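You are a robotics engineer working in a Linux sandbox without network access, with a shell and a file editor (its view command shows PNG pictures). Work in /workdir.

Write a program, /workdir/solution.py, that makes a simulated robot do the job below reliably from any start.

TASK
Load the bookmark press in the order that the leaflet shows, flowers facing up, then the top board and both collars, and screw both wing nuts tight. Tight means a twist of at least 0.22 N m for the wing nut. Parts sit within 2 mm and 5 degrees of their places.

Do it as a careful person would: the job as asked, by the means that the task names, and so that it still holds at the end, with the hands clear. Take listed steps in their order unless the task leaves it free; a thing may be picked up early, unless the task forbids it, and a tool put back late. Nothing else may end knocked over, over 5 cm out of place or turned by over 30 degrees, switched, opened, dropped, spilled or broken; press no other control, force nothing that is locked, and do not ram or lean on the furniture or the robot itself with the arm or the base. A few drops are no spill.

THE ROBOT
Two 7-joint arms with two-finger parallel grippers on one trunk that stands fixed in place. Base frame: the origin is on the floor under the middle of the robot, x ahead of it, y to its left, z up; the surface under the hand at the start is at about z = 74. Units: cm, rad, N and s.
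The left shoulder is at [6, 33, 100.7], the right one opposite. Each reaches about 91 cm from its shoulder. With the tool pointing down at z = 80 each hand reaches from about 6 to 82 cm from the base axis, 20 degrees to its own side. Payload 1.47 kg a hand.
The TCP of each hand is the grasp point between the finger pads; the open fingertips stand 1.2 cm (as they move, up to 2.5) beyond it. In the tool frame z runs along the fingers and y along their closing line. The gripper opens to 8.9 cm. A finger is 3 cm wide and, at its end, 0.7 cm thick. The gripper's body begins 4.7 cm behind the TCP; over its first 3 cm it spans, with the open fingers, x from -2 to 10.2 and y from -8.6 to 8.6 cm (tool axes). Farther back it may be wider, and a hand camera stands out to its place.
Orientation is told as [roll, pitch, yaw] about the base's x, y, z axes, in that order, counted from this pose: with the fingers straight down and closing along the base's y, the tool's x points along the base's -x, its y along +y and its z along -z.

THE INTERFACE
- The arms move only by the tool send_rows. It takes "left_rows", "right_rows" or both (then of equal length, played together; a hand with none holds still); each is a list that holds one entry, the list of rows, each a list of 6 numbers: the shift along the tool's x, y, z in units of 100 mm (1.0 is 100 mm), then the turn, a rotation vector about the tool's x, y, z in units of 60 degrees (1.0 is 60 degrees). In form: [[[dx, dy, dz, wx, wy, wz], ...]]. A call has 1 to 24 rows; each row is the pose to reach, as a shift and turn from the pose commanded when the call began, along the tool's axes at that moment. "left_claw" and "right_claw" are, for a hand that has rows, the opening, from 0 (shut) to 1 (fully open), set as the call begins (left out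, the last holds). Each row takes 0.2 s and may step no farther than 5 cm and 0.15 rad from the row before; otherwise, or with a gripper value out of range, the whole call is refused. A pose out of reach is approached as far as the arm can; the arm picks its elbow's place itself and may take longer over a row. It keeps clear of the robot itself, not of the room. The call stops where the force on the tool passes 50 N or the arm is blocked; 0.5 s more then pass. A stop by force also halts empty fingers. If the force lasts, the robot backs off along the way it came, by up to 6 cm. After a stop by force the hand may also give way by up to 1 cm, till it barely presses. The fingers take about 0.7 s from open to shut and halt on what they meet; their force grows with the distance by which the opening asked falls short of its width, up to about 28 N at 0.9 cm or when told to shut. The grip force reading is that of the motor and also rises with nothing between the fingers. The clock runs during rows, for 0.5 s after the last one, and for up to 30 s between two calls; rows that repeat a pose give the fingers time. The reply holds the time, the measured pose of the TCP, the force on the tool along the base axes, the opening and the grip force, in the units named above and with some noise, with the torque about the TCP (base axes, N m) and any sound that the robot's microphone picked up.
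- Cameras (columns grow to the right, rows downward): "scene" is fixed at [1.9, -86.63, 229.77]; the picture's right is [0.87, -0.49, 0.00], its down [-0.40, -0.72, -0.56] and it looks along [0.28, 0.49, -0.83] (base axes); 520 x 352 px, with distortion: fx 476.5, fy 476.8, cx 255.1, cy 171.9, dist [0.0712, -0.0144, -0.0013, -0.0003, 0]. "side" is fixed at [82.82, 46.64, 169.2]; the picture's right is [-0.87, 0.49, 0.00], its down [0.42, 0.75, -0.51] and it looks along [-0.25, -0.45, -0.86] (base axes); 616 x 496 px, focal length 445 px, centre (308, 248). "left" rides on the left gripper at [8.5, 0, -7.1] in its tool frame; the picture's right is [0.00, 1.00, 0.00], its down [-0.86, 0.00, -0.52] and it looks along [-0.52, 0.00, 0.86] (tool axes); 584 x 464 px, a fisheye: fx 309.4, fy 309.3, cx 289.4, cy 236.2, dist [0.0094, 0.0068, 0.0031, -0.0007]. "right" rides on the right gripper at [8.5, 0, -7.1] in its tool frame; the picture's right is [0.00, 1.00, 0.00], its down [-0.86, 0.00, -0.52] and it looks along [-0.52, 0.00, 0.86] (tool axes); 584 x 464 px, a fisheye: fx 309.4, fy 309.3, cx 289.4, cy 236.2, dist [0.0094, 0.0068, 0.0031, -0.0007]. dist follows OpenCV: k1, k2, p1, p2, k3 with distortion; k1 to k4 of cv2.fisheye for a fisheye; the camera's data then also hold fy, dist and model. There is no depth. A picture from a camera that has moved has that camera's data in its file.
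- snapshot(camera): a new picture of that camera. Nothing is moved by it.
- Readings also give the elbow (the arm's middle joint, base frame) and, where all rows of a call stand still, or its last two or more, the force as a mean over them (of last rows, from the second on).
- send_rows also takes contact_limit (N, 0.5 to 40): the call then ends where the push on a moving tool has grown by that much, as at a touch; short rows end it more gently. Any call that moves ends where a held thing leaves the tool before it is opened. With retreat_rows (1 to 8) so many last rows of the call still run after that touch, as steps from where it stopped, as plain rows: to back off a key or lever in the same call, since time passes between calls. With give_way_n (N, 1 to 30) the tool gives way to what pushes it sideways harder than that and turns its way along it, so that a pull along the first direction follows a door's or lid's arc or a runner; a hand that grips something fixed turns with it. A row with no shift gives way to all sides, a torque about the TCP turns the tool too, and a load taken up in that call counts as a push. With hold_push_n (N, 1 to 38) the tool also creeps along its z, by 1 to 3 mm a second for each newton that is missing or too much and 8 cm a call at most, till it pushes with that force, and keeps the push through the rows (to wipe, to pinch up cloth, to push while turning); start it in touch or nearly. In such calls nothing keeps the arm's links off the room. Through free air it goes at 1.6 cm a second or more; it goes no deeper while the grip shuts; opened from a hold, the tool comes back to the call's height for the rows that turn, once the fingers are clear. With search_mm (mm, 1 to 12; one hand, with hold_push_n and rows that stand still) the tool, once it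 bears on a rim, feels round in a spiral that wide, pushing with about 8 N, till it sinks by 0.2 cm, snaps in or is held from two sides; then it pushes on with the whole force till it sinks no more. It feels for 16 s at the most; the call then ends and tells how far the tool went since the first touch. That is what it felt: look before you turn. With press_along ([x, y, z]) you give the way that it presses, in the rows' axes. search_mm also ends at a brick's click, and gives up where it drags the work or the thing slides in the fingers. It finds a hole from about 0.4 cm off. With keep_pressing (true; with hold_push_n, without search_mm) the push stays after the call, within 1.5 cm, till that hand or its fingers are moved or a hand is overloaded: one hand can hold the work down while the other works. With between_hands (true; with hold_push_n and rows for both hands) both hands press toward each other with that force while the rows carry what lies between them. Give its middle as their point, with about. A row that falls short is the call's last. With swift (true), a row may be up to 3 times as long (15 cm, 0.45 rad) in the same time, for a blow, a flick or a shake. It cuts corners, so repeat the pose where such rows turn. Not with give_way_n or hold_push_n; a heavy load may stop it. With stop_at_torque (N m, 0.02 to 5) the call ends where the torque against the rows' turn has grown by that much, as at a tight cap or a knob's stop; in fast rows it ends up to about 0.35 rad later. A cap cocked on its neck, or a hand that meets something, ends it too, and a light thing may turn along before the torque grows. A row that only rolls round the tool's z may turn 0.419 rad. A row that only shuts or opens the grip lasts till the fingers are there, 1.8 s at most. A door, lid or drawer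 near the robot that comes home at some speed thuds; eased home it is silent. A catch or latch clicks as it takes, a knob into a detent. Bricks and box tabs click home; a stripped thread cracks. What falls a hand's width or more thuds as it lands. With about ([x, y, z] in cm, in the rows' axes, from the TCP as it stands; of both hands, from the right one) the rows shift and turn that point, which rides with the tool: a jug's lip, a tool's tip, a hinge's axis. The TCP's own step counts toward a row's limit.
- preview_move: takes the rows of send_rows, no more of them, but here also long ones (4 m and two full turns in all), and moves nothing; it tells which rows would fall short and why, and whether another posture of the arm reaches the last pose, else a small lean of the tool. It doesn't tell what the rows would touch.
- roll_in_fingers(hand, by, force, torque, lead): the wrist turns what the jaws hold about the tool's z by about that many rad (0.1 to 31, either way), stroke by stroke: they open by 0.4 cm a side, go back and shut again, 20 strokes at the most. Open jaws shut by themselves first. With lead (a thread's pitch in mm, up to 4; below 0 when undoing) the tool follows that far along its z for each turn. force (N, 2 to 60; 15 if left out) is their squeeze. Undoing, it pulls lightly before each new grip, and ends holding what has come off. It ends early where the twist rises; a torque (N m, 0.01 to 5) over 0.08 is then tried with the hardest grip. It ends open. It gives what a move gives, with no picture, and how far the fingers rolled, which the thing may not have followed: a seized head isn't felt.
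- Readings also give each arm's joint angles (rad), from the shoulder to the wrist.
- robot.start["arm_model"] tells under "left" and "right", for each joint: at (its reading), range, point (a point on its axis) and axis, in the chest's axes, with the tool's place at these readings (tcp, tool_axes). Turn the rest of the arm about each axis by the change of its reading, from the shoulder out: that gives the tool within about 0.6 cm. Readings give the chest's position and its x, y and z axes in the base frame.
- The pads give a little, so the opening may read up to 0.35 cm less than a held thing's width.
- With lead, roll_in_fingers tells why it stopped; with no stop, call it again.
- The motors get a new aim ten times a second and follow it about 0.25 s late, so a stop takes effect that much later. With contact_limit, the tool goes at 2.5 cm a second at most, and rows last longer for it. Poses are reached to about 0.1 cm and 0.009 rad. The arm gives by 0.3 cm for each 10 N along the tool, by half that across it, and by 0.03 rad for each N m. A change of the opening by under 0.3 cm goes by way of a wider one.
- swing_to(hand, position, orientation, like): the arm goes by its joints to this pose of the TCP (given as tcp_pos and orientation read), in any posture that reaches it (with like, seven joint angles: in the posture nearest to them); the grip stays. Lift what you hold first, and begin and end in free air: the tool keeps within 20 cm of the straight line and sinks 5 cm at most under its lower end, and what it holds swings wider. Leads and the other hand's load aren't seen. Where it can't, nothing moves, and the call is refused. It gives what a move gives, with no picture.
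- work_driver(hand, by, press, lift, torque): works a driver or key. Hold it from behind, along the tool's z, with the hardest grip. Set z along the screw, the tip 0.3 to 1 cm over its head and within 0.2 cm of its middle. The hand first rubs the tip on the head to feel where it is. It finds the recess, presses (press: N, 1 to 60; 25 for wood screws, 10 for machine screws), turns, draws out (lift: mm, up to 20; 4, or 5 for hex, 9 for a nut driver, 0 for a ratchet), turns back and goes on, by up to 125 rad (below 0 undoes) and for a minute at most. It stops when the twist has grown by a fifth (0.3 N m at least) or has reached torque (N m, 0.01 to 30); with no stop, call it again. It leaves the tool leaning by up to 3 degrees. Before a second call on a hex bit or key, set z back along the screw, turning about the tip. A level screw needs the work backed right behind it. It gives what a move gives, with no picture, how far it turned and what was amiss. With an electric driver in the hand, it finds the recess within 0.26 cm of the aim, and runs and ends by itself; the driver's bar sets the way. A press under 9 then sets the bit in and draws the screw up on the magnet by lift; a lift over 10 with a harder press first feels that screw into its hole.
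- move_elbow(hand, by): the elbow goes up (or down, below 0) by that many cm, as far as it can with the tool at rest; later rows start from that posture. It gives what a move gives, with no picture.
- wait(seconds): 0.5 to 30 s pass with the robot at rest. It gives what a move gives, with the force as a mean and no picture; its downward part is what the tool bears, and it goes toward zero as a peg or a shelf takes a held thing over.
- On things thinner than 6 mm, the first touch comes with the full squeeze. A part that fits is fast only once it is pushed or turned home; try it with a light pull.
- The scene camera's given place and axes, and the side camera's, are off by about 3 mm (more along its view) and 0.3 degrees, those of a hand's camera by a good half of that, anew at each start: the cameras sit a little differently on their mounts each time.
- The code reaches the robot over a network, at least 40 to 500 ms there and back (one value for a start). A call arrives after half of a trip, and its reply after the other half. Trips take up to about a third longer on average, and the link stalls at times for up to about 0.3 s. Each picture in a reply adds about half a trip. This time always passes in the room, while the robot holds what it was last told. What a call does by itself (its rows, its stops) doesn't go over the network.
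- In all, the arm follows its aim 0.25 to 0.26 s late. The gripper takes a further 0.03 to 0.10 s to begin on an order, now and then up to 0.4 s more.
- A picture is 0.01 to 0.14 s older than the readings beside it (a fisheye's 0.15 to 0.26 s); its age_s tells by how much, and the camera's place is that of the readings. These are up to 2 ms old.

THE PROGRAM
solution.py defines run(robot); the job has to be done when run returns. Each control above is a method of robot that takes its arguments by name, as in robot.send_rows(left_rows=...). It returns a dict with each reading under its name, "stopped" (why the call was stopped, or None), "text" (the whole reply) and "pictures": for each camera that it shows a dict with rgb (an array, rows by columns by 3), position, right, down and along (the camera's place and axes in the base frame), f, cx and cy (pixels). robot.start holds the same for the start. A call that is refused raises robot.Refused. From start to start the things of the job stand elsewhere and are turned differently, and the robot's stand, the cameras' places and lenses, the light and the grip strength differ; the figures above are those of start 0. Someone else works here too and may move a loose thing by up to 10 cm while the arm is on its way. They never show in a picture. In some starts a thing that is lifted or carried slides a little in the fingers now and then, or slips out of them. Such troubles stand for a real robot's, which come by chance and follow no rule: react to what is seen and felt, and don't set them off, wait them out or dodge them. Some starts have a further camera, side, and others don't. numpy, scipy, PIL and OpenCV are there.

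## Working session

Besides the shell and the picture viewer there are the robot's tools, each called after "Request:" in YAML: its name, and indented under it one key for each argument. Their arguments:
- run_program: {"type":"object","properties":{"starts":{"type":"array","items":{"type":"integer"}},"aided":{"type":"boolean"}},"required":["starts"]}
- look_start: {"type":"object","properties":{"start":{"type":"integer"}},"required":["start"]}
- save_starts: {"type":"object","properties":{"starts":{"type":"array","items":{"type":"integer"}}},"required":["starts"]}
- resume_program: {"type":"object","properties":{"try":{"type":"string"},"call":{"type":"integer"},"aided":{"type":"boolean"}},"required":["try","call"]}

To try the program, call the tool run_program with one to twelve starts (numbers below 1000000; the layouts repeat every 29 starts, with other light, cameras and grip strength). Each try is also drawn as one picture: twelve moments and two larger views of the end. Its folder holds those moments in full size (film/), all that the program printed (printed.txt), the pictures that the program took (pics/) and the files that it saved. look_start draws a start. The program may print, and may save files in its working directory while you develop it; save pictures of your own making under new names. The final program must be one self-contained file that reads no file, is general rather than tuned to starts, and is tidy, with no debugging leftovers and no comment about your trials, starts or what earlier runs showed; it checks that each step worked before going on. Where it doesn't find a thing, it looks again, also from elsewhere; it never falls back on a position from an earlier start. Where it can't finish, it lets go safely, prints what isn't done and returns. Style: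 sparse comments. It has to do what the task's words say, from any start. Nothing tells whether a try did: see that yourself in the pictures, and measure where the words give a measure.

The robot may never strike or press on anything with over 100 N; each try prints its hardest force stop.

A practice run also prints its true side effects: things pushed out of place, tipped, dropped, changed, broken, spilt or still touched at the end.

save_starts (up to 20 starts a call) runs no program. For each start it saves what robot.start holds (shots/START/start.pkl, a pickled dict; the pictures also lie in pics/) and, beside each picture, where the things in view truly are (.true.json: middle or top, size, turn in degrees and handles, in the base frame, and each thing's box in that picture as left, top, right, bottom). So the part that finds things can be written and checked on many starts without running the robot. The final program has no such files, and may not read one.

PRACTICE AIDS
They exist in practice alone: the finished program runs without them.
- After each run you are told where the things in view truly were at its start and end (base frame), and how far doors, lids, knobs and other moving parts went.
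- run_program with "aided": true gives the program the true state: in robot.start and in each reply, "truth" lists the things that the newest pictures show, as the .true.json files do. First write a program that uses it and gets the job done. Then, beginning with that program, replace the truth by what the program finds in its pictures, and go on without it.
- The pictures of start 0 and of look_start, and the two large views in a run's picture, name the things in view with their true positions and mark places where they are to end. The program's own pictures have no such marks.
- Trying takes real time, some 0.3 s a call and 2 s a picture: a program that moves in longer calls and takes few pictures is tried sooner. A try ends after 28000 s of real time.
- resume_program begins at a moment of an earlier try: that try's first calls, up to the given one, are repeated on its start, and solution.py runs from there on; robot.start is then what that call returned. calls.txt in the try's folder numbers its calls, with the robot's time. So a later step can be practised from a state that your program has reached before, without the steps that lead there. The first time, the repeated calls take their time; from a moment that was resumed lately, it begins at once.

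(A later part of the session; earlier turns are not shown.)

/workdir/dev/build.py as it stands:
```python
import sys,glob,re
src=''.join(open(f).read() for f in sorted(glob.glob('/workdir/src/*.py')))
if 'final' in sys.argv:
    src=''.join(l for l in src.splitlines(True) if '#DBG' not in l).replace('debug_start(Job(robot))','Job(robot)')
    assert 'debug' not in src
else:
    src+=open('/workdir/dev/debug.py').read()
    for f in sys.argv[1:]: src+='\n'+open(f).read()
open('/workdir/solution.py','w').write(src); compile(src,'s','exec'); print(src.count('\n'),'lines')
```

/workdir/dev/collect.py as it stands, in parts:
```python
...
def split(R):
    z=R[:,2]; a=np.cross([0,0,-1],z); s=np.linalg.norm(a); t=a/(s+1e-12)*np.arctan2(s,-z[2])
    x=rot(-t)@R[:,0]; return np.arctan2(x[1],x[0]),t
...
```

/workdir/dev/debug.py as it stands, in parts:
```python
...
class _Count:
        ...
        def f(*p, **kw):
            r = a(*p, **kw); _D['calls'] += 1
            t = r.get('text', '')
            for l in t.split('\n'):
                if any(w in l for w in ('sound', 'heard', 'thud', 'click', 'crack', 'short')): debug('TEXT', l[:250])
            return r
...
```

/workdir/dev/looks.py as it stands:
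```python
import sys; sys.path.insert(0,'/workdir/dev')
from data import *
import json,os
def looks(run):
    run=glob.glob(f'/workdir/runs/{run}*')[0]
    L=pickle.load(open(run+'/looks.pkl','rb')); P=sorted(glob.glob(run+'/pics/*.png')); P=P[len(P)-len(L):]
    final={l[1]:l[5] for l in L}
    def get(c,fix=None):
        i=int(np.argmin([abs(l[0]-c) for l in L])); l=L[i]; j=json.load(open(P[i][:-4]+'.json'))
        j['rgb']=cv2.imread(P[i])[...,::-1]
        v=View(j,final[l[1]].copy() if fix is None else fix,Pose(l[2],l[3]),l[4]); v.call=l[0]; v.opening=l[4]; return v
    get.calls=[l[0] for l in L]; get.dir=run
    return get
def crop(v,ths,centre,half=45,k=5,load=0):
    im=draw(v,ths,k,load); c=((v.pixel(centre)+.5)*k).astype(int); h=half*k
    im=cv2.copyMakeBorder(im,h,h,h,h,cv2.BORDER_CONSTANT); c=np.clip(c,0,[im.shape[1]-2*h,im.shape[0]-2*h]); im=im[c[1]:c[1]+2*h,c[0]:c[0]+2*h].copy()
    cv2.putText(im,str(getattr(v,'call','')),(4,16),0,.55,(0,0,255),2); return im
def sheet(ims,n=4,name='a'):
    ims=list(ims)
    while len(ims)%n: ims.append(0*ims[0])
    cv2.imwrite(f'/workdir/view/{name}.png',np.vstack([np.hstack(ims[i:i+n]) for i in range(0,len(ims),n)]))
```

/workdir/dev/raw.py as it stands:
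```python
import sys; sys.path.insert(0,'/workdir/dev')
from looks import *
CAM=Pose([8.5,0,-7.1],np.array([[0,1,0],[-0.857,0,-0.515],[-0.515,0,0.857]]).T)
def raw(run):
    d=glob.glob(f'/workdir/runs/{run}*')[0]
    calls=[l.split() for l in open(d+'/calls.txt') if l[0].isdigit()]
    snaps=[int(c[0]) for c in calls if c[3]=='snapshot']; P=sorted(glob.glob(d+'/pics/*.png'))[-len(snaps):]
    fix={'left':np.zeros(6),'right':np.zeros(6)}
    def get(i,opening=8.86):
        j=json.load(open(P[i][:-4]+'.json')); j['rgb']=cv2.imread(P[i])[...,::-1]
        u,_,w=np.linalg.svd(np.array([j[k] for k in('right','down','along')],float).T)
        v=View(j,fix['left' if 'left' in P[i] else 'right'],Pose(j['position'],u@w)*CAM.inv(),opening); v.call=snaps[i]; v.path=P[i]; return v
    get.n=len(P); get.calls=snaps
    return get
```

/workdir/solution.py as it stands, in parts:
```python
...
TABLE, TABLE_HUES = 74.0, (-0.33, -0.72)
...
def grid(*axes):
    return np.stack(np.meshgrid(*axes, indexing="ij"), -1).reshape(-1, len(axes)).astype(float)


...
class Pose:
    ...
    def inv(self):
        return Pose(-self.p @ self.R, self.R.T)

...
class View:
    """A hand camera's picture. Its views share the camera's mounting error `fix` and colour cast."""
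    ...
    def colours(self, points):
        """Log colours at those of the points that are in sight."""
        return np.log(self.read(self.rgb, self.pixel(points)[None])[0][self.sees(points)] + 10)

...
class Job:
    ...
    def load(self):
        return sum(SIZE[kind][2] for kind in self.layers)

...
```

```bash
cd /workdir && cp solution.py dev/final_v9.py && cat > dev/extreme.py <<'EOF'
import sys; sys.path.insert(0,'/workdir/dev')
from raw import *
R=[]
for d in sorted(glob.glob('/workdir/shots/1????'))+sorted(glob.glob('/workdir/runs/*/pics/..')):
    for h in ('left','right'):
        p=f'{d}/pics/000_{h}'; j=json.load(open(p+'.json')); j['rgb']=cv2.imread(p+'.png')[...,::-1]
        u,_,w=np.linalg.svd(np.array([j[k] for k in('right','down','along')],float).T)
        v=View(j,np.zeros(6),Pose(j['position'],u@w)*CAM.inv(),8.86); g=v.rgb.mean(-1)
        wood=v.colours(grid(np.arange(33,78,1.5),np.arange(-54,55,1.5),[TABLE]))
        noise=np.median(abs(cv2.Laplacian(g,-1)[440:460,200:380]))
        k=np.ones((9,9)); rng=cv2.dilate(g,k)-cv2.erode(g,k); gr=np.hypot(cv2.Sobel(g,-1,1,0,ksize=1),cv2.Sobel(g,-1,0,1,ksize=1))/2
        m=(rng>70)&(gr==cv2.dilate(gr,np.ones((5,5)))); m[:280]=False; m[:,:100]=m[:,480:]=False
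        R.append([int(d.split('start')[-1].split('shots/')[-1].split('/')[0]),*v.cast,v.cast[0]-v.cast[1]/2,np.exp(np.median(wood[:,0]))-10,noise,np.median((gr/np.maximum(rng,1))[m])])
R=np.array(R); new=R[R[:,0]>9999]; old=R[R[:,0]<9999]
for j,n in enumerate(['g','b','tint','bright','noise','sharp'],1):
    o=np.argsort(new[:,j]); f=lambda ix:[(int(new[i,0]),round(float(new[i,j]),2)) for i in ix]
    print(n,'run so far',np.percentile(old[:,j],[0,50,100]),'low',f(o[:4]),'high',f(o[::-1][:4]))
EOF
python dev/extreme.py; python dev/build.py
```

```text
g run so far [-0.12  0.    0.09] low [(10093, -0.11), (10006, -0.09), (10012, -0.08), (10049, -0.08)] high [(10075, 0.12), (10091, 0.11), (10001, 0.11), (10039, 0.09)]
b run so far [-0.22  0.01  0.21] low [(10093, -0.16), (10049, -0.15), (10006, -0.14), (10012, -0.12)] high [(10015, 0.21), (10091, 0.2), (10001, 0.2), (10075, 0.19)]
tint run so far [-0.05 -0.    0.03] low [(10078, -0.05), (10072, -0.03), (10012, -0.03), (10030, -0.03)] high [(10050, 0.03), (10016, 0.03), (10021, 0.03), (10042, 0.02)]
bright run so far [ 94.   172.77 252.07] low [(10000, 101.98), (10074, 103.2), (10080, 103.37), (10074, 104.97)] high [(10039, 253.25), (10002, 253.0), (10070, 251.56), (10044, 247.75)]
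noise run so far [1.33 2.33 7.67] low [(10027, 1.67), (10044, 1.67), (10041, 2.0), (10054, 2.0)] high [(10052, 4.67), (10012, 4.33), (10013, 4.0), (10019, 4.0)]
sharp run so far [0.29 0.38 0.47] low [(10027, 0.3), (10026, 0.3), (10075, 0.31), (10045, 0.31)] high [(10020, 0.46), (10021, 0.46), (10023, 0.45), (10009, 0.45)]
2024 lines
```

Request:
run_program:
  starts: [509,10093,10015,10075,10091,10039,10002,10000,10012,10027,10034,10021]

```text
start 509: the program ran to its end; ended at 974 s after 518 calls; force stops 0; side effects: none; picture: runs/036_start509/film.png
truly, at the start (base frame, cm): press base middle [43.9, 1.4, 77.6], turned -24.0 degrees; felt pad middle [59.5, 22.5, 75.4], turned -102.0 degrees; pink blotter middle [54.6, -26.6, 75.3], turned -82.0 degrees; corrugated card middle [43.5, 25.9, 75.4], turned -102.0 degrees; white blotter middle [51.5, 24.2, 75.3], turned -102.0 degrees; corrugated card middle [62.7, -25.5, 75.4], turned -82.0 degrees; blue blotter middle [46.5, -27.7, 75.3], turned -82.0 degrees; felt pad middle [70.9, -24.4, 75.4], turned -82.0 degrees; top board middle [81.0, 32.4, 74.6], turned 138.0 degrees; brass collar middle [76.3, 14.0, 74.5], turned -36.0 degrees; brass collar middle [66.9, -5.0, 74.5], turned -143.0 degrees; wing nut middle [50.9, -9.5, 75.0], turned 56.0 degrees; wing nut middle [59.1, -0.2, 75.0], turned 173.0 degrees; layer rest middle [55.5, 23.3, 74.6], turned -102.0 degrees; layer rest middle [58.7, -26.1, 74.6], turned -82.0 degrees
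truly, at the end (base frame, cm): press base middle [42.8, 0.4, 77.6], turned -31.0 degrees; felt pad middle [42.8, 0.4, 78.0], turned 149.0 degrees; pink blotter middle [42.8, 0.4, 76.2], turned -31.0 degrees; corrugated card middle [42.8, 0.3, 77.3], turned 149.0 degrees; white blotter middle [42.7, 0.4, 76.9], turned 149.0 degrees; corrugated card middle [42.8, 0.4, 76.6], turned -31.0 degrees; blue blotter middle [42.7, 0.4, 77.6], turned -31.0 degrees; felt pad middle [42.9, 0.4, 75.8], turned -31.0 degrees; top board middle [42.7, 0.4, 78.9], turned 149.0 degrees; brass collar middle [50.3, -4.0, 80.0], turned -69.0 degrees; brass collar middle [35.3, 4.9, 80.0], turned -128.0 degrees; wing nut middle [50.3, -4.1, 81.5], turned 148.0 degrees; wing nut middle [35.2, 4.9, 81.5], turned 138.0 degrees

start 10093: the program ran to its end; ended at 961 s after 505 calls; force stops 0; side effects: none; picture: runs/036_start10093/film.png
truly, at the start (base frame, cm): press base middle [62.5, 11.7, 77.6], turned 9.0 degrees; felt pad middle [58.8, 36.0, 75.4], turned -82.0 degrees; pink blotter middle [51.0, -22.0, 75.3], turned -91.0 degrees; corrugated card middle [42.6, 33.7, 75.4], turned -82.0 degrees; white blotter middle [50.7, 34.9, 75.3], turned -82.0 degrees; corrugated card middle [59.2, -22.1, 75.4], turned -91.0 degrees; blue blotter middle [42.8, -21.9, 75.3], turned -91.0 degrees; felt pad middle [67.4, -22.2, 75.4], turned -91.0 degrees; top board middle [70.3, 43.9, 75.8], turned 61.0 degrees; brass collar middle [39.8, -5.0, 74.5], turned -176.0 degrees; brass collar middle [43.6, 7.7, 74.5], turned -95.0 degrees; wing nut middle [39.3, 4.2, 75.0], turned 97.0 degrees; wing nut middle [63.2, -0.8, 75.0], turned -119.0 degrees; layer rest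 middle [54.8, 35.4, 74.6], turned -82.0 degrees; layer rest middle [55.1, -22.0, 74.6], turned -91.0 degrees
truly, at the end (base frame, cm): press base middle [62.5, 11.9, 77.6], turned 7.0 degrees; felt pad middle [62.6, 11.9, 78.0], turned 7.0 degrees; pink blotter middle [62.5, 11.8, 76.2], turned -173.0 degrees; corrugated card middle [62.6, 11.8, 76.6], turned 7.0 degrees; white blotter middle [62.5, 11.8, 76.9], turned 7.0 degrees; corrugated card middle [62.4, 11.9, 77.3], turned -173.0 degrees; blue blotter middle [62.5, 11.8, 77.6], turned -173.0 degrees; felt pad middle [62.6, 11.9, 75.8], turned -173.0 degrees; top board middle [62.5, 11.8, 78.9], turned 7.0 degrees; brass collar middle [53.8, 10.8, 80.0], turned -160.0 degrees; brass collar middle [71.3, 12.9, 80.0], turned -86.0 degrees; wing nut middle [71.2, 12.9, 81.5], turned 165.0 degrees; wing nut middle [53.8, 10.8, 81.5], turned 2.0 degrees; layer rest middle [54.8, 35.4, 74.6], turned -82.0 degrees

start 10015: the program ran to its end; ended at 1014 s after 500 calls; force stops 0; side effects: none; picture: runs/036_start10015/film.png
truly, at the start (base frame, cm): press base middle [55.2, 10.4, 77.6], turned -173.0 degrees; felt pad middle [60.4, 33.4, 75.4], turned -90.0 degrees; pink blotter middle [50.7, -24.0, 75.3], turned -85.0 degrees; corrugated card middle [44.0, 33.4, 75.4], turned -90.0 degrees; white blotter middle [52.2, 33.4, 75.3], turned -90.0 degrees; corrugated card middle [58.8, -23.3, 75.4], turned -85.0 degrees; blue blotter middle [42.5, -24.8, 75.3], turned -85.0 degrees; felt pad middle [67.0, -22.5, 75.4], turned -85.0 degrees; top board middle [79.7, 39.4, 74.6], turned 133.0 degrees; brass collar middle [43.7, -5.6, 74.5], turned 5.0 degrees; brass collar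 middle [34.8, 6.1, 74.5], turned 121.0 degrees; wing nut middle [52.4, 18.7, 75.0], turned -4.0 degrees; wing nut middle [59.4, -7.3, 75.0], turned 176.0 degrees; layer rest middle [56.3, 33.4, 74.6], turned -90.0 degrees; layer rest middle [54.8, -23.6, 74.6], turned -85.0 degrees
truly, at the end (base frame, cm): press base middle [54.1, 10.5, 77.6], turned -180.0 degrees; felt pad middle [54.0, 10.6, 78.0], turned 180.0 degrees; pink blotter middle [54.0, 10.6, 76.2], turned -180.0 degrees; corrugated card middle [54.0, 10.5, 77.3], turned -180.0 degrees; white blotter middle [54.0, 10.5, 76.9], turned -180.0 degrees; corrugated card middle [54.0, 10.6, 76.6], turned -180.0 degrees; blue blotter middle [54.0, 10.5, 77.6], turned 180.0 degrees; felt pad middle [54.0, 10.5, 75.8], turned -180.0 degrees; top board middle [54.1, 10.5, 78.9], turned 180.0 degrees; brass collar middle [45.3, 10.5, 80.0], turned 12.0 degrees; brass collar middle [62.8, 10.6, 80.0], turned 138.0 degrees; wing nut middle [62.9, 10.6, 81.5], turned -14.0 degrees; wing nut middle [45.3, 10.5, 81.5], turned 156.0 degrees; layer rest middle [56.3, 33.4, 74.6], turned -90.0 degrees

start 10075: the program ran to its end; ended at 578 s after 302 calls; force stops 0; side effects: none; picture: runs/036_start10075/film.png
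truly, at the start (base frame, cm): press base middle [53.4, -1.4, 77.6], turned 96.0 degrees; felt pad middle [60.1, 26.4, 75.4], turned -102.0 degrees; pink blotter middle [50.9, -32.4, 75.3], turned -110.0 degrees; corrugated card middle [44.1, 30.0, 75.4], turned -102.0 degrees; white blotter middle [52.1, 28.2, 75.3], turned -102.0 degrees; corrugated card middle [58.6, -35.2, 75.4], turned -110.0 degrees; blue blotter middle [43.2, -29.6, 75.3], turned -110.0 degrees; felt pad middle [66.3, -38.0, 75.4], turned -110.0 degrees; top board middle [84.5, 31.1, 74.6], turned 124.0 degrees; brass collar middle [84.5, -31.0, 74.5], turned 29.0 degrees; brass collar middle [71.0, -19.0, 74.5], turned 69.0 degrees; wing nut middle [62.9, -3.4, 75.0], turned -20.0 degrees; wing nut middle [43.9, 1.7, 75.0], turned 135.0 degrees; layer rest middle [56.1, 27.3, 74.6], turned -102.0 degrees
truly, at the end (base frame, cm): press base middle [53.4, -1.4, 77.6], turned 96.0 degrees; felt pad middle [53.3, -1.5, 78.0], turned 95.0 degrees; pink blotter middle [53.4, -1.4, 76.2], turned -85.0 degrees; corrugated card middle [53.3, -1.4, 77.2], turned 95.0 degrees; white blotter middle [53.3, -1.4, 76.9], turned 96.0 degrees; corrugated card middle [53.3, -1.4, 76.6], turned -84.0 degrees; blue blotter middle [53.4, -1.4, 77.6], turned -85.0 degrees; felt pad middle [53.3, -1.4, 75.8], turned -85.0 degrees; top board middle [53.4, -1.4, 78.8], turned -85.0 degrees; brass collar middle [52.6, 7.4, 79.9], turned 64.0 degrees; brass collar middle [54.2, -10.3, 79.9], turned 81.0 degrees; wing nut middle [62.9, -3.4, 75.0], turned -20.0 degrees; wing nut middle [43.9, 1.7, 75.0], turned 135.0 degrees; layer rest middle [54.8, -33.8, 74.6], turned -110.0 degrees; layer rest middle [56.1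, 27.3, 74.6], turned -102.0 degrees
Not done: collar, nut, nut (no collar is to be seen)

start 10091: the program ran to its end; ended at 978 s after 550 calls; force stops 0; side effects: none; picture: runs/036_start10091/film.png
truly, at the start (base frame, cm): press base middle [61.3, 3.3, 77.6], turned -71.0 degrees; felt pad middle [63.9, 32.4, 75.4], turned -76.0 degrees; pink blotter middle [58.1, -29.9, 75.3], turned -87.0 degrees; corrugated card middle [48.0, 28.4, 75.4], turned -76.0 degrees; white blotter middle [55.9, 30.4, 75.3], turned -76.0 degrees; corrugated card middle [66.3, -29.5, 75.4], turned -87.0 degrees; blue blotter middle [49.9, -30.3, 75.3], turned -87.0 degrees; felt pad middle [74.5, -29.1, 75.4], turned -87.0 degrees; top board middle [83.1, 36.6, 74.6], turned 112.0 degrees; brass collar middle [42.8, 2.5, 74.5], turned 173.0 degrees; brass collar middle [50.2, -6.2, 74.5], turned -80.0 degrees; wing nut middle [78.1, -14.7, 75.0], turned 126.0 degrees; wing nut middle [47.9, -0.4, 75.0], turned -118.0 degrees; layer rest middle [59.9, 31.4, 74.6], turned -76.0 degrees; layer rest middle [62.2, -29.7, 74.6], turned -87.0 degrees
truly, at the end (base frame, cm): press base middle [62.0, 1.9, 77.6], turned -74.0 degrees; felt pad middle [62.0, 1.9, 78.0], turned -74.0 degrees; pink blotter middle [62.0, 2.0, 76.2], turned -73.0 degrees; corrugated card middle [62.0, 1.8, 77.3], turned -74.0 degrees; white blotter middle [62.1, 1.9, 76.9], turned -73.0 degrees; corrugated card middle [62.0, 1.9, 76.6], turned -73.0 degrees; blue blotter middle [62.0, 1.9, 77.6], turned -74.0 degrees; felt pad middle [62.0, 2.0, 75.8], turned -73.0 degrees; top board middle [62.1, 1.9, 78.9], turned 106.0 degrees; brass collar middle [59.6, 10.3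, 80.0], turned -168.0 degrees; brass collar middle [64.6, -6.6, 80.0], turned -68.0 degrees; wing nut middle [64.5, -6.6, 81.5], turned -159.0 degrees; wing nut middle [59.5, 10.3, 81.5], turned -14.0 degrees

start 10039: the program ran to its end; ended at 1408 s after 627 calls; force stops 0; side effects: none; picture: runs/036_start10039/film.png
truly, at the start (base frame, cm): press base middle [45.4, -8.1, 77.6], turned -67.0 degrees; felt pad middle [65.4, 17.4, 75.4], turned -94.0 degrees; pink blotter middle [58.5, -39.2, 75.3], turned -96.0 degrees; corrugated card middle [49.1, 18.6, 75.4], turned -94.0 degrees; white blotter middle [57.2, 18.0, 75.3], turned -94.0 degrees; corrugated card middle [66.6, -40.1, 75.4], turned -96.0 degrees; blue blotter middle [50.3, -38.3, 75.3], turned -96.0 degrees; felt pad middle [74.8, -41.0, 75.4], turned -96.0 degrees; top board middle [88.1, 21.3, 74.6], turned 29.0 degrees; brass collar middle [67.6, -17.2, 74.5], turned 20.0 degrees; brass collar middle [60.2, -11.6, 74.5], turned -163.0 degrees; wing nut middle [73.2, -8.6, 75.0], turned 6.0 degrees; wing nut middle [78.6, -25.3, 75.0], turned -154.0 degrees; layer rest middle [62.5, -39.7, 74.6], turned -96.0 degrees; layer rest middle [61.3, 17.7, 74.6], turned -94.0 degrees
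truly, at the end (base frame, cm): press base middle [46.8, -10.1, 77.6], turned -69.0 degrees; felt pad middle [46.9, -10.1, 78.0], turned -69.0 degrees; pink blotter middle [46.9, -10.1, 76.2], turned 111.0 degrees; corrugated card middle [46.8, -10.2, 76.6], turned -69.0 degrees; white blotter middle [46.9, -10.2, 76.9], turned -69.0 degrees; corrugated card middle [46.9, -10.2, 77.3], turned 111.0 degrees; blue blotter middle [46.9, -10.2, 77.6], turned 111.0 degrees; felt pad middle [46.7, -10.1, 75.8], turned 111.0 degrees; top board middle [46.9, -10.0, 78.9], turned 111.0 degrees; brass collar middle [50.0, -18.3, 80.0], turned -17.0 degrees; brass collar middle [43.7, -1.9, 80.0], turned -155.0 degrees; wing nut middle [49.9, -18.3, 81.5], turned 34.0 degrees; wing nut middle [43.6, -1.9, 81.5], turned -130.0 degrees

start 10002: the program ran to its end; ended at 1060 s after 559 calls; force stops 0; side effects: none; picture: runs/036_start10002/film.png
truly, at the start (base frame, cm): press base middle [54.4, 18.6, 77.6], turned 179.0 degrees; felt pad middle [69.2, 38.6, 75.4], turned -98.0 degrees; pink blotter middle [51.5, -4.2, 75.3], turned -105.0 degrees; corrugated card middle [52.9, 40.9, 75.4], turned -98.0 degrees; white blotter middle [61.0, 39.8, 75.3], turned -98.0 degrees; corrugated card middle [59.4, -6.4, 75.4], turned -105.0 degrees; blue blotter middle [43.6, -2.0, 75.3], turned -105.0 degrees; felt pad middle [67.3, -8.6, 75.4], turned -105.0 degrees; top board middle [86.2, 32.0, 74.6], turned 46.0 degrees; brass collar middle [74.3, 21.0, 74.5], turned 47.0 degrees; brass collar middle [61.5, 25.5, 74.5], turned -139.0 degrees; wing nut middle [80.2, 3.8, 75.0], turned 150.0 degrees; wing nut middle [63.7, 12.5, 75.0], turned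 -167.0 degrees; layer rest middle [55.4, -5.3, 74.6], turned -105.0 degrees; layer rest middle [65.1, 39.2, 74.6], turned -98.0 degrees
truly, at the end (base frame, cm): press base middle [54.6, 18.0, 77.6], turned 171.0 degrees; felt pad middle [54.5, 17.9, 78.0], turned 171.0 degrees; pink blotter middle [54.6, 18.0, 76.2], turned 171.0 degrees; corrugated card middle [54.6, 17.9, 77.3], turned 171.0 degrees; white blotter middle [54.6, 18.0, 76.9], turned 171.0 degrees; corrugated card middle [54.6, 18.0, 76.6], turned 171.0 degrees; blue blotter middle [54.6, 17.9, 77.6], turned -9.0 degrees; felt pad middle [54.8, 17.9, 75.8], turned 171.0 degrees; top board middle [54.6, 17.9, 78.9], turned -9.0 degrees; brass collar middle [63.3, 16.6, 80.0], turned 46.0 degrees; brass collar middle [45.9, 19.4, 80.0], turned 147.0 degrees; wing nut middle [63.3, 16.6, 81.5], turned 170.0 degrees; wing nut middle [46.0, 19.4, 81.5], turned 161.0 degrees

start 10000: the program ran to its end; ended at 1079 s after 505 calls; force stops 0; side effects: none; picture: runs/036_start10000/film.png
truly, at the start (base frame, cm): press base middle [51.0, 2.6, 77.6], turned 180.0 degrees; felt pad middle [66.6, 21.9, 75.4], turned -96.0 degrees; pink blotter middle [51.5, -38.9, 75.3], turned -77.0 degrees; corrugated card middle [50.3, 23.8, 75.4], turned -96.0 degrees; white blotter middle [58.4, 22.9, 75.3], turned -96.0 degrees; corrugated card middle [59.5, -37.0, 75.4], turned -77.0 degrees; blue blotter middle [43.5, -40.7, 75.3], turned -77.0 degrees; felt pad middle [67.5, -35.2, 75.4], turned -77.0 degrees; top board middle [74.7, 21.0, 75.8], turned -96.0 degrees; brass collar middle [68.3, -1.4, 74.5], turned -36.0 degrees; brass collar middle [62.2, -7.9, 74.5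], turned 72.0 degrees; wing nut middle [57.1, -7.1, 75.0], turned -152.0 degrees; wing nut middle [49.1, -16.4, 75.0], turned -115.0 degrees; layer rest middle [55.5, -37.9, 74.6], turned -77.0 degrees; layer rest middle [62.5, 22.4, 74.6], turned -96.0 degrees
truly, at the end (base frame, cm): press base middle [49.7, 3.3, 77.6], turned 177.0 degrees; felt pad middle [49.8, 3.3, 78.0], turned -3.0 degrees; pink blotter middle [49.8, 3.3, 76.2], turned -3.0 degrees; corrugated card middle [49.7, 3.4, 77.3], turned -3.0 degrees; white blotter middle [49.6, 3.4, 76.9], turned -3.0 degrees; corrugated card middle [49.8, 3.3, 76.6], turned -3.0 degrees; blue blotter middle [49.8, 3.3, 77.6], turned -3.0 degrees; felt pad middle [49.7, 3.2, 75.8], turned -2.0 degrees; top board middle [49.8, 3.2, 78.9], turned -3.0 degrees; brass collar middle [58.4, 2.9, 80.0], turned -38.0 degrees; brass collar middle [41.0, 3.8, 80.0], turned 69.0 degrees; wing nut middle [40.9, 3.7, 81.5], turned 147.0 degrees; wing nut middle [58.5, 2.9, 81.5], turned -145.0 degrees; layer rest middle [55.5, -37.9, 74.6], turned -77.0 degrees

start 10012: the program ran to its end; ended at 1277 s after 585 calls; force stops 0; side effects: none; picture: runs/036_start10012/film.png
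truly, at the start (base frame, cm): press base middle [57.7, 8.8, 77.6], turned 155.0 degrees; felt pad middle [69.5, 36.2, 75.4], turned -96.0 degrees; pink blotter middle [58.6, -18.6, 75.3], turned -113.0 degrees; corrugated card middle [53.2, 37.9, 75.4], turned -96.0 degrees; white blotter middle [61.3, 37.0, 75.3], turned -96.0 degrees; corrugated card middle [66.2, -21.8, 75.4], turned -113.0 degrees; blue blotter middle [51.0, -15.5, 75.3], turned -113.0 degrees; felt pad middle [73.8, -24.9, 75.4], turned -113.0 degrees; top board middle [83.4, 25.9, 75.3], turned 92.0 degrees; brass collar middle [60.1, 21.8, 74.5], turned 66.0 degrees; brass collar middle [81.0, 3.3, 74.5], turned -56.0 degrees; wing nut middle [53.0, 21.6, 75.0], turned 148.0 degrees; wing nut middle [74.7, 13.5, 75.0], turned -11.0 degrees; layer rest middle [62.4, -20.2, 74.6], turned -113.0 degrees; layer rest middle [65.4, 36.6, 74.6], turned -96.0 degrees
truly, at the end (base frame, cm): press base middle [56.3, 9.6, 77.6], turned 154.0 degrees; felt pad middle [56.2, 9.5, 78.0], turned 154.0 degrees; pink blotter middle [56.3, 9.5, 76.2], turned 154.0 degrees; corrugated card middle [56.3, 9.6, 77.3], turned 154.0 degrees; white blotter middle [56.1, 9.5, 76.9], turned 154.0 degrees; corrugated card middle [56.3, 9.6, 76.6], turned 154.0 degrees; blue blotter middle [56.3, 9.6, 77.6], turned -26.0 degrees; felt pad middle [56.2, 9.5, 75.8], turned 154.0 degrees; top board middle [56.1, 9.4, 78.9], turned -26.0 degrees; brass collar middle [48.4, 13.4, 80.0], turned 54.0 degrees; brass collar middle [64.1, 5.7, 80.0], turned -94.0 degrees; wing nut middle [48.4, 13.4, 81.5], turned 168.0 degrees; wing nut middle [64.2, 5.7, 81.5], turned -17.0 degrees

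start 10027: the program ran to its end; ended at 1101 s after 591 calls; force stops 0; side effects: none; picture: runs/036_start10027/film.png
truly, at the start (base frame, cm): press base middle [67.8, 8.5, 77.6], turned -94.0 degrees; felt pad middle [68.9, 37.9, 75.4], turned -99.0 degrees; pink blotter middle [66.0, -16.7, 75.3], turned -97.0 degrees; corrugated card middle [52.7, 40.5, 75.4], turned -99.0 degrees; white blotter middle [60.8, 39.2, 75.3], turned -99.0 degrees; corrugated card middle [74.2, -17.7, 75.4], turned -97.0 degrees; blue blotter middle [57.9, -15.8, 75.3], turned -97.0 degrees; felt pad middle [82.3, -18.6, 75.4], turned -97.0 degrees; top board middle [90.2, 45.4, 74.6], turned -96.0 degrees; brass collar middle [59.5, 17.5, 74.5], turned 89.0 degrees; brass collar middle [49.2, 13.3, 74.5], turned -20.0 degrees; wing nut middle [82.6, 10.2, 75.0], turned 108.0 degrees; wing nut middle [46.6, -1.3, 75.0], turned -148.0 degrees; layer rest middle [64.9, 38.6, 74.6], turned -99.0 degrees
truly, at the end (base frame, cm): press base middle [66.0, 9.1, 77.6], turned -95.0 degrees; felt pad middle [66.0, 9.1, 75.8], turned 85.0 degrees; pink blotter middle [66.2, 9.1, 76.2], turned -95.0 degrees; corrugated card middle [66.0, 9.1, 76.6], turned 85.0 degrees; white blotter middle [66.1, 9.1, 76.9], turned 85.0 degrees; corrugated card middle [66.1, 9.1, 77.3], turned -95.0 degrees; blue blotter middle [66.0, 9.1, 77.6], turned -95.0 degrees; felt pad middle [66.0, 9.1, 78.0], turned -95.0 degrees; top board middle [66.0, 9.2, 78.9], turned 85.0 degrees; brass collar middle [66.9, 17.8, 80.0], turned 116.0 degrees; brass collar middle [65.1, 0.4, 80.0], turned -29.0 degrees; wing nut middle [65.2, 0.3, 81.5], turned 0.0 degrees; wing nut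 middle [66.9, 17.9, 81.5], turned -162.0 degrees

start 10034: the program ran to its end; ended at 1241 s after 558 calls; force stops 0; side effects: none; picture: runs/036_start10034/film.png
truly, at the start (base frame, cm): press base middle [45.9, 0.6, 77.6], turned -161.0 degrees; felt pad middle [66.6, 26.7, 75.4], turned -99.0 degrees; pink blotter middle [51.1, -30.3, 75.3], turned -81.0 degrees; corrugated card middle [50.4, 29.4, 75.4], turned -99.0 degrees; white blotter middle [58.5, 28.1, 75.3], turned -99.0 degrees; corrugated card middle [59.2, -29.0, 75.4], turned -81.0 degrees; blue blotter middle [43.0, -31.6, 75.3], turned -81.0 degrees; felt pad middle [67.3, -27.6, 75.4], turned -81.0 degrees; top board middle [74.7, 25.4, 75.8], turned -99.0 degrees; brass collar middle [88.3, 27.1, 74.5], turned -155.0 degrees; brass collar middle [60.9, -2.5, 74.5], turned 4.0 degrees; wing nut middle [77.2, 3.5, 75.0], turned 58.0 degrees; wing nut middle [71.4, 8.8, 75.0], turned -34.0 degrees; layer rest middle [55.1, -29.6, 74.6], turned -81.0 degrees; layer rest middle [62.5, 27.4, 74.6], turned -99.0 degrees
truly, at the end (base frame, cm): press base middle [43.7, 0.0, 77.6], turned -165.0 degrees; felt pad middle [43.7, 0.1, 78.0], turned -165.0 degrees; pink blotter middle [43.7, 0.0, 76.2], turned 15.0 degrees; corrugated card middle [43.7, 0.1, 77.3], turned -165.0 degrees; white blotter middle [43.7, 0.0, 76.9], turned -165.0 degrees; corrugated card middle [43.7, 0.1, 76.6], turned 15.0 degrees; blue blotter middle [43.7, 0.0, 77.6], turned 15.0 degrees; felt pad middle [43.7, 0.0, 75.8], turned 15.0 degrees; top board middle [43.7, 0.0, 78.9], turned -165.0 degrees; brass collar middle [52.2, 2.3, 80.0], turned 168.0 degrees; brass collar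 middle [35.2, -2.3, 80.0], turned -19.0 degrees; wing nut middle [52.2, 2.3, 81.5], turned -24.0 degrees; wing nut middle [35.2, -2.3, 81.5], turned -44.0 degrees; layer rest middle [55.1, -29.6, 74.6], turned -81.0 degrees

start 10021: the program ran to its end; ended at 1012 s after 538 calls; force stops 0; side effects: none; picture: runs/036_start10021/film.png
truly, at the start (base frame, cm): press base middle [43.9, 1.4, 77.6], turned -24.0 degrees; felt pad middle [59.5, 22.5, 75.4], turned -102.0 degrees; pink blotter middle [54.6, -26.6, 75.3], turned -82.0 degrees; corrugated card middle [43.5, 25.9, 75.4], turned -102.0 degrees; white blotter middle [51.5, 24.2, 75.3], turned -102.0 degrees; corrugated card middle [62.7, -25.5, 75.4], turned -82.0 degrees; blue blotter middle [46.5, -27.7, 75.3], turned -82.0 degrees; felt pad middle [70.9, -24.4, 75.4], turned -82.0 degrees; top board middle [81.0, 32.4, 74.6], turned 138.0 degrees; brass collar middle [76.3, 14.0, 74.5], turned -36.0 degrees; brass collar middle [66.9, -5.0, 74.5], turned -143.0 degrees; wing nut middle [50.9, -9.5, 75.0], turned 56.0 degrees; wing nut middle [59.1, -0.2, 75.0], turned 173.0 degrees; layer rest middle [55.5, 23.3, 74.6], turned -102.0 degrees; layer rest middle [58.7, -26.1, 74.6], turned -82.0 degrees
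truly, at the end (base frame, cm): press base middle [43.6, 0.3, 77.6], turned -27.0 degrees; felt pad middle [43.5, 0.3, 78.0], turned 153.0 degrees; pink blotter middle [43.5, 0.3, 76.2], turned -27.0 degrees; corrugated card middle [43.5, 0.3, 77.3], turned 153.0 degrees; white blotter middle [43.5, 0.4, 76.9], turned 153.0 degrees; corrugated card middle [43.5, 0.4, 76.6], turned -27.0 degrees; blue blotter middle [43.5, 0.4, 77.6], turned -27.0 degrees; felt pad middle [43.6, 0.4, 75.8], turned -27.0 degrees; top board middle [43.5, 0.2, 78.9], turned 153.0 degrees; brass collar middle [51.3, -3.7, 80.0], turned -61.0 degrees; brass collar middle [35.7, 4.4, 80.0], turned -121.0 degrees; wing nut middle [51.4, -3.7, 81.5], turned 149.0 degrees; wing nut middle [35.7, 4.4, 81.5], turned 152.0 degrees
```

```bash
cd /workdir && cat runs/036_start10075/printed.txt | head -20; grep -n "collar landed\|tip \|LOST" runs/036_start10075/log.txt | head -60; wc -l src/*.py
```

```text
Not done: collar, nut, nut (no collar is to be seen)
43:[41] tip [ 0.057 -0.003 -0.001] 0.638 0.800
50:[47] tip [ 0.001  0.037 -0.001] 0.431 1.000
64:[57] tip [ 0.    -0.027 -0.001] 0.738 1.000
71:[63] tip [ 0.029  0.007 -0.   ] 0.257 1.000
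85:[73] tip [-0.001 -0.006 -0.001] 0.488 1.000
92:[79] tip [-0.044  0.036 -0.001] 0.411 1.000
108:[91] tip [-0.097 -0.021 -0.001] 1.050 1.000
115:[97] tip [ 0.018 -0.002 -0.001] 0.289 1.000
131:[109] tip [-0.001  0.006 -0.001] 0.674 1.000
138:[115] tip [-0.015 -0.011 -0.001] 0.544 1.000
153:[126] tip [ 0.119  0.007 -0.001] 0.787 1.000
160:[132] tip [-0.014 -0.019 -0.   ] 0.496 1.000
176:[144] tip [-0.095  0.014 -0.001] 0.960 1.000
183:[150] tip [ 0.004 -0.012 -0.   ] 0.563 1.000
220:[184] tip [-0.024  0.022 -0.001] 0.965 0.750
227:[191] tip [ 0.041 -0.009 -0.   ] 0.613 1.000
241:[202] tip [ 0.099 -0.042 -0.   ] 0.204 1.000
249:[209] tip [-0.005  0.044 -0.001] 0.176 0.850
250:[209] collar landed True [-0.012 -0.071  0.002] {0:0.750 1:0.786}
276:[232] tip [-0.021 -0.012 -0.   ] 0.137 0.900
279:[234] tip [-0.018  0.028  0.   ] 0.517 0.750
282:[236] tip [-0.006 -0.005 -0.001] 0.199 0.750
290:[243] tip [-0.052 -0.038 -0.   ] 0.105 0.800
291:[243] collar landed False [ 0.028 -0.006  0.002] {0:0.469 1:0.857}
294:[245] tip [-0.046 -0.025 -0.001] 0.270 1.000
296:[247] tip [ 0.004 -0.025 -0.001] 0.121 0.850
297:[247] collar landed False [0.069 0.009 0.002] {0:0.406 1:0.857}
300:[249] tip [-0.013  0.001 -0.   ] 0.279 0.950
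301:[249] LOST collar [52.598  7.357 81.297]
304:[252] tip [ 0.047 -0.047 -0.   ] 0.077 0.750
305:[252] collar landed False [ 0.093 -0.002  0.003] {0:0.469 1:0.857}
308:[254] tip [ 0.03   0.011 -0.   ] 0.320 1.000
310:[256] tip [ 0.014 -0.02  -0.   ] 0.011 0.300
311:[256] collar landed False [ 0.048 -0.01   0.001] {0:0.125 1:0.643}
314:[258] tip [-0.033 -0.008 -0.001] 0.317 1.000
  165 src/a_head.py
  577 src/b_see.py
  285 src/c_arm.py
  946 src/d_job.py
 1973 total
```

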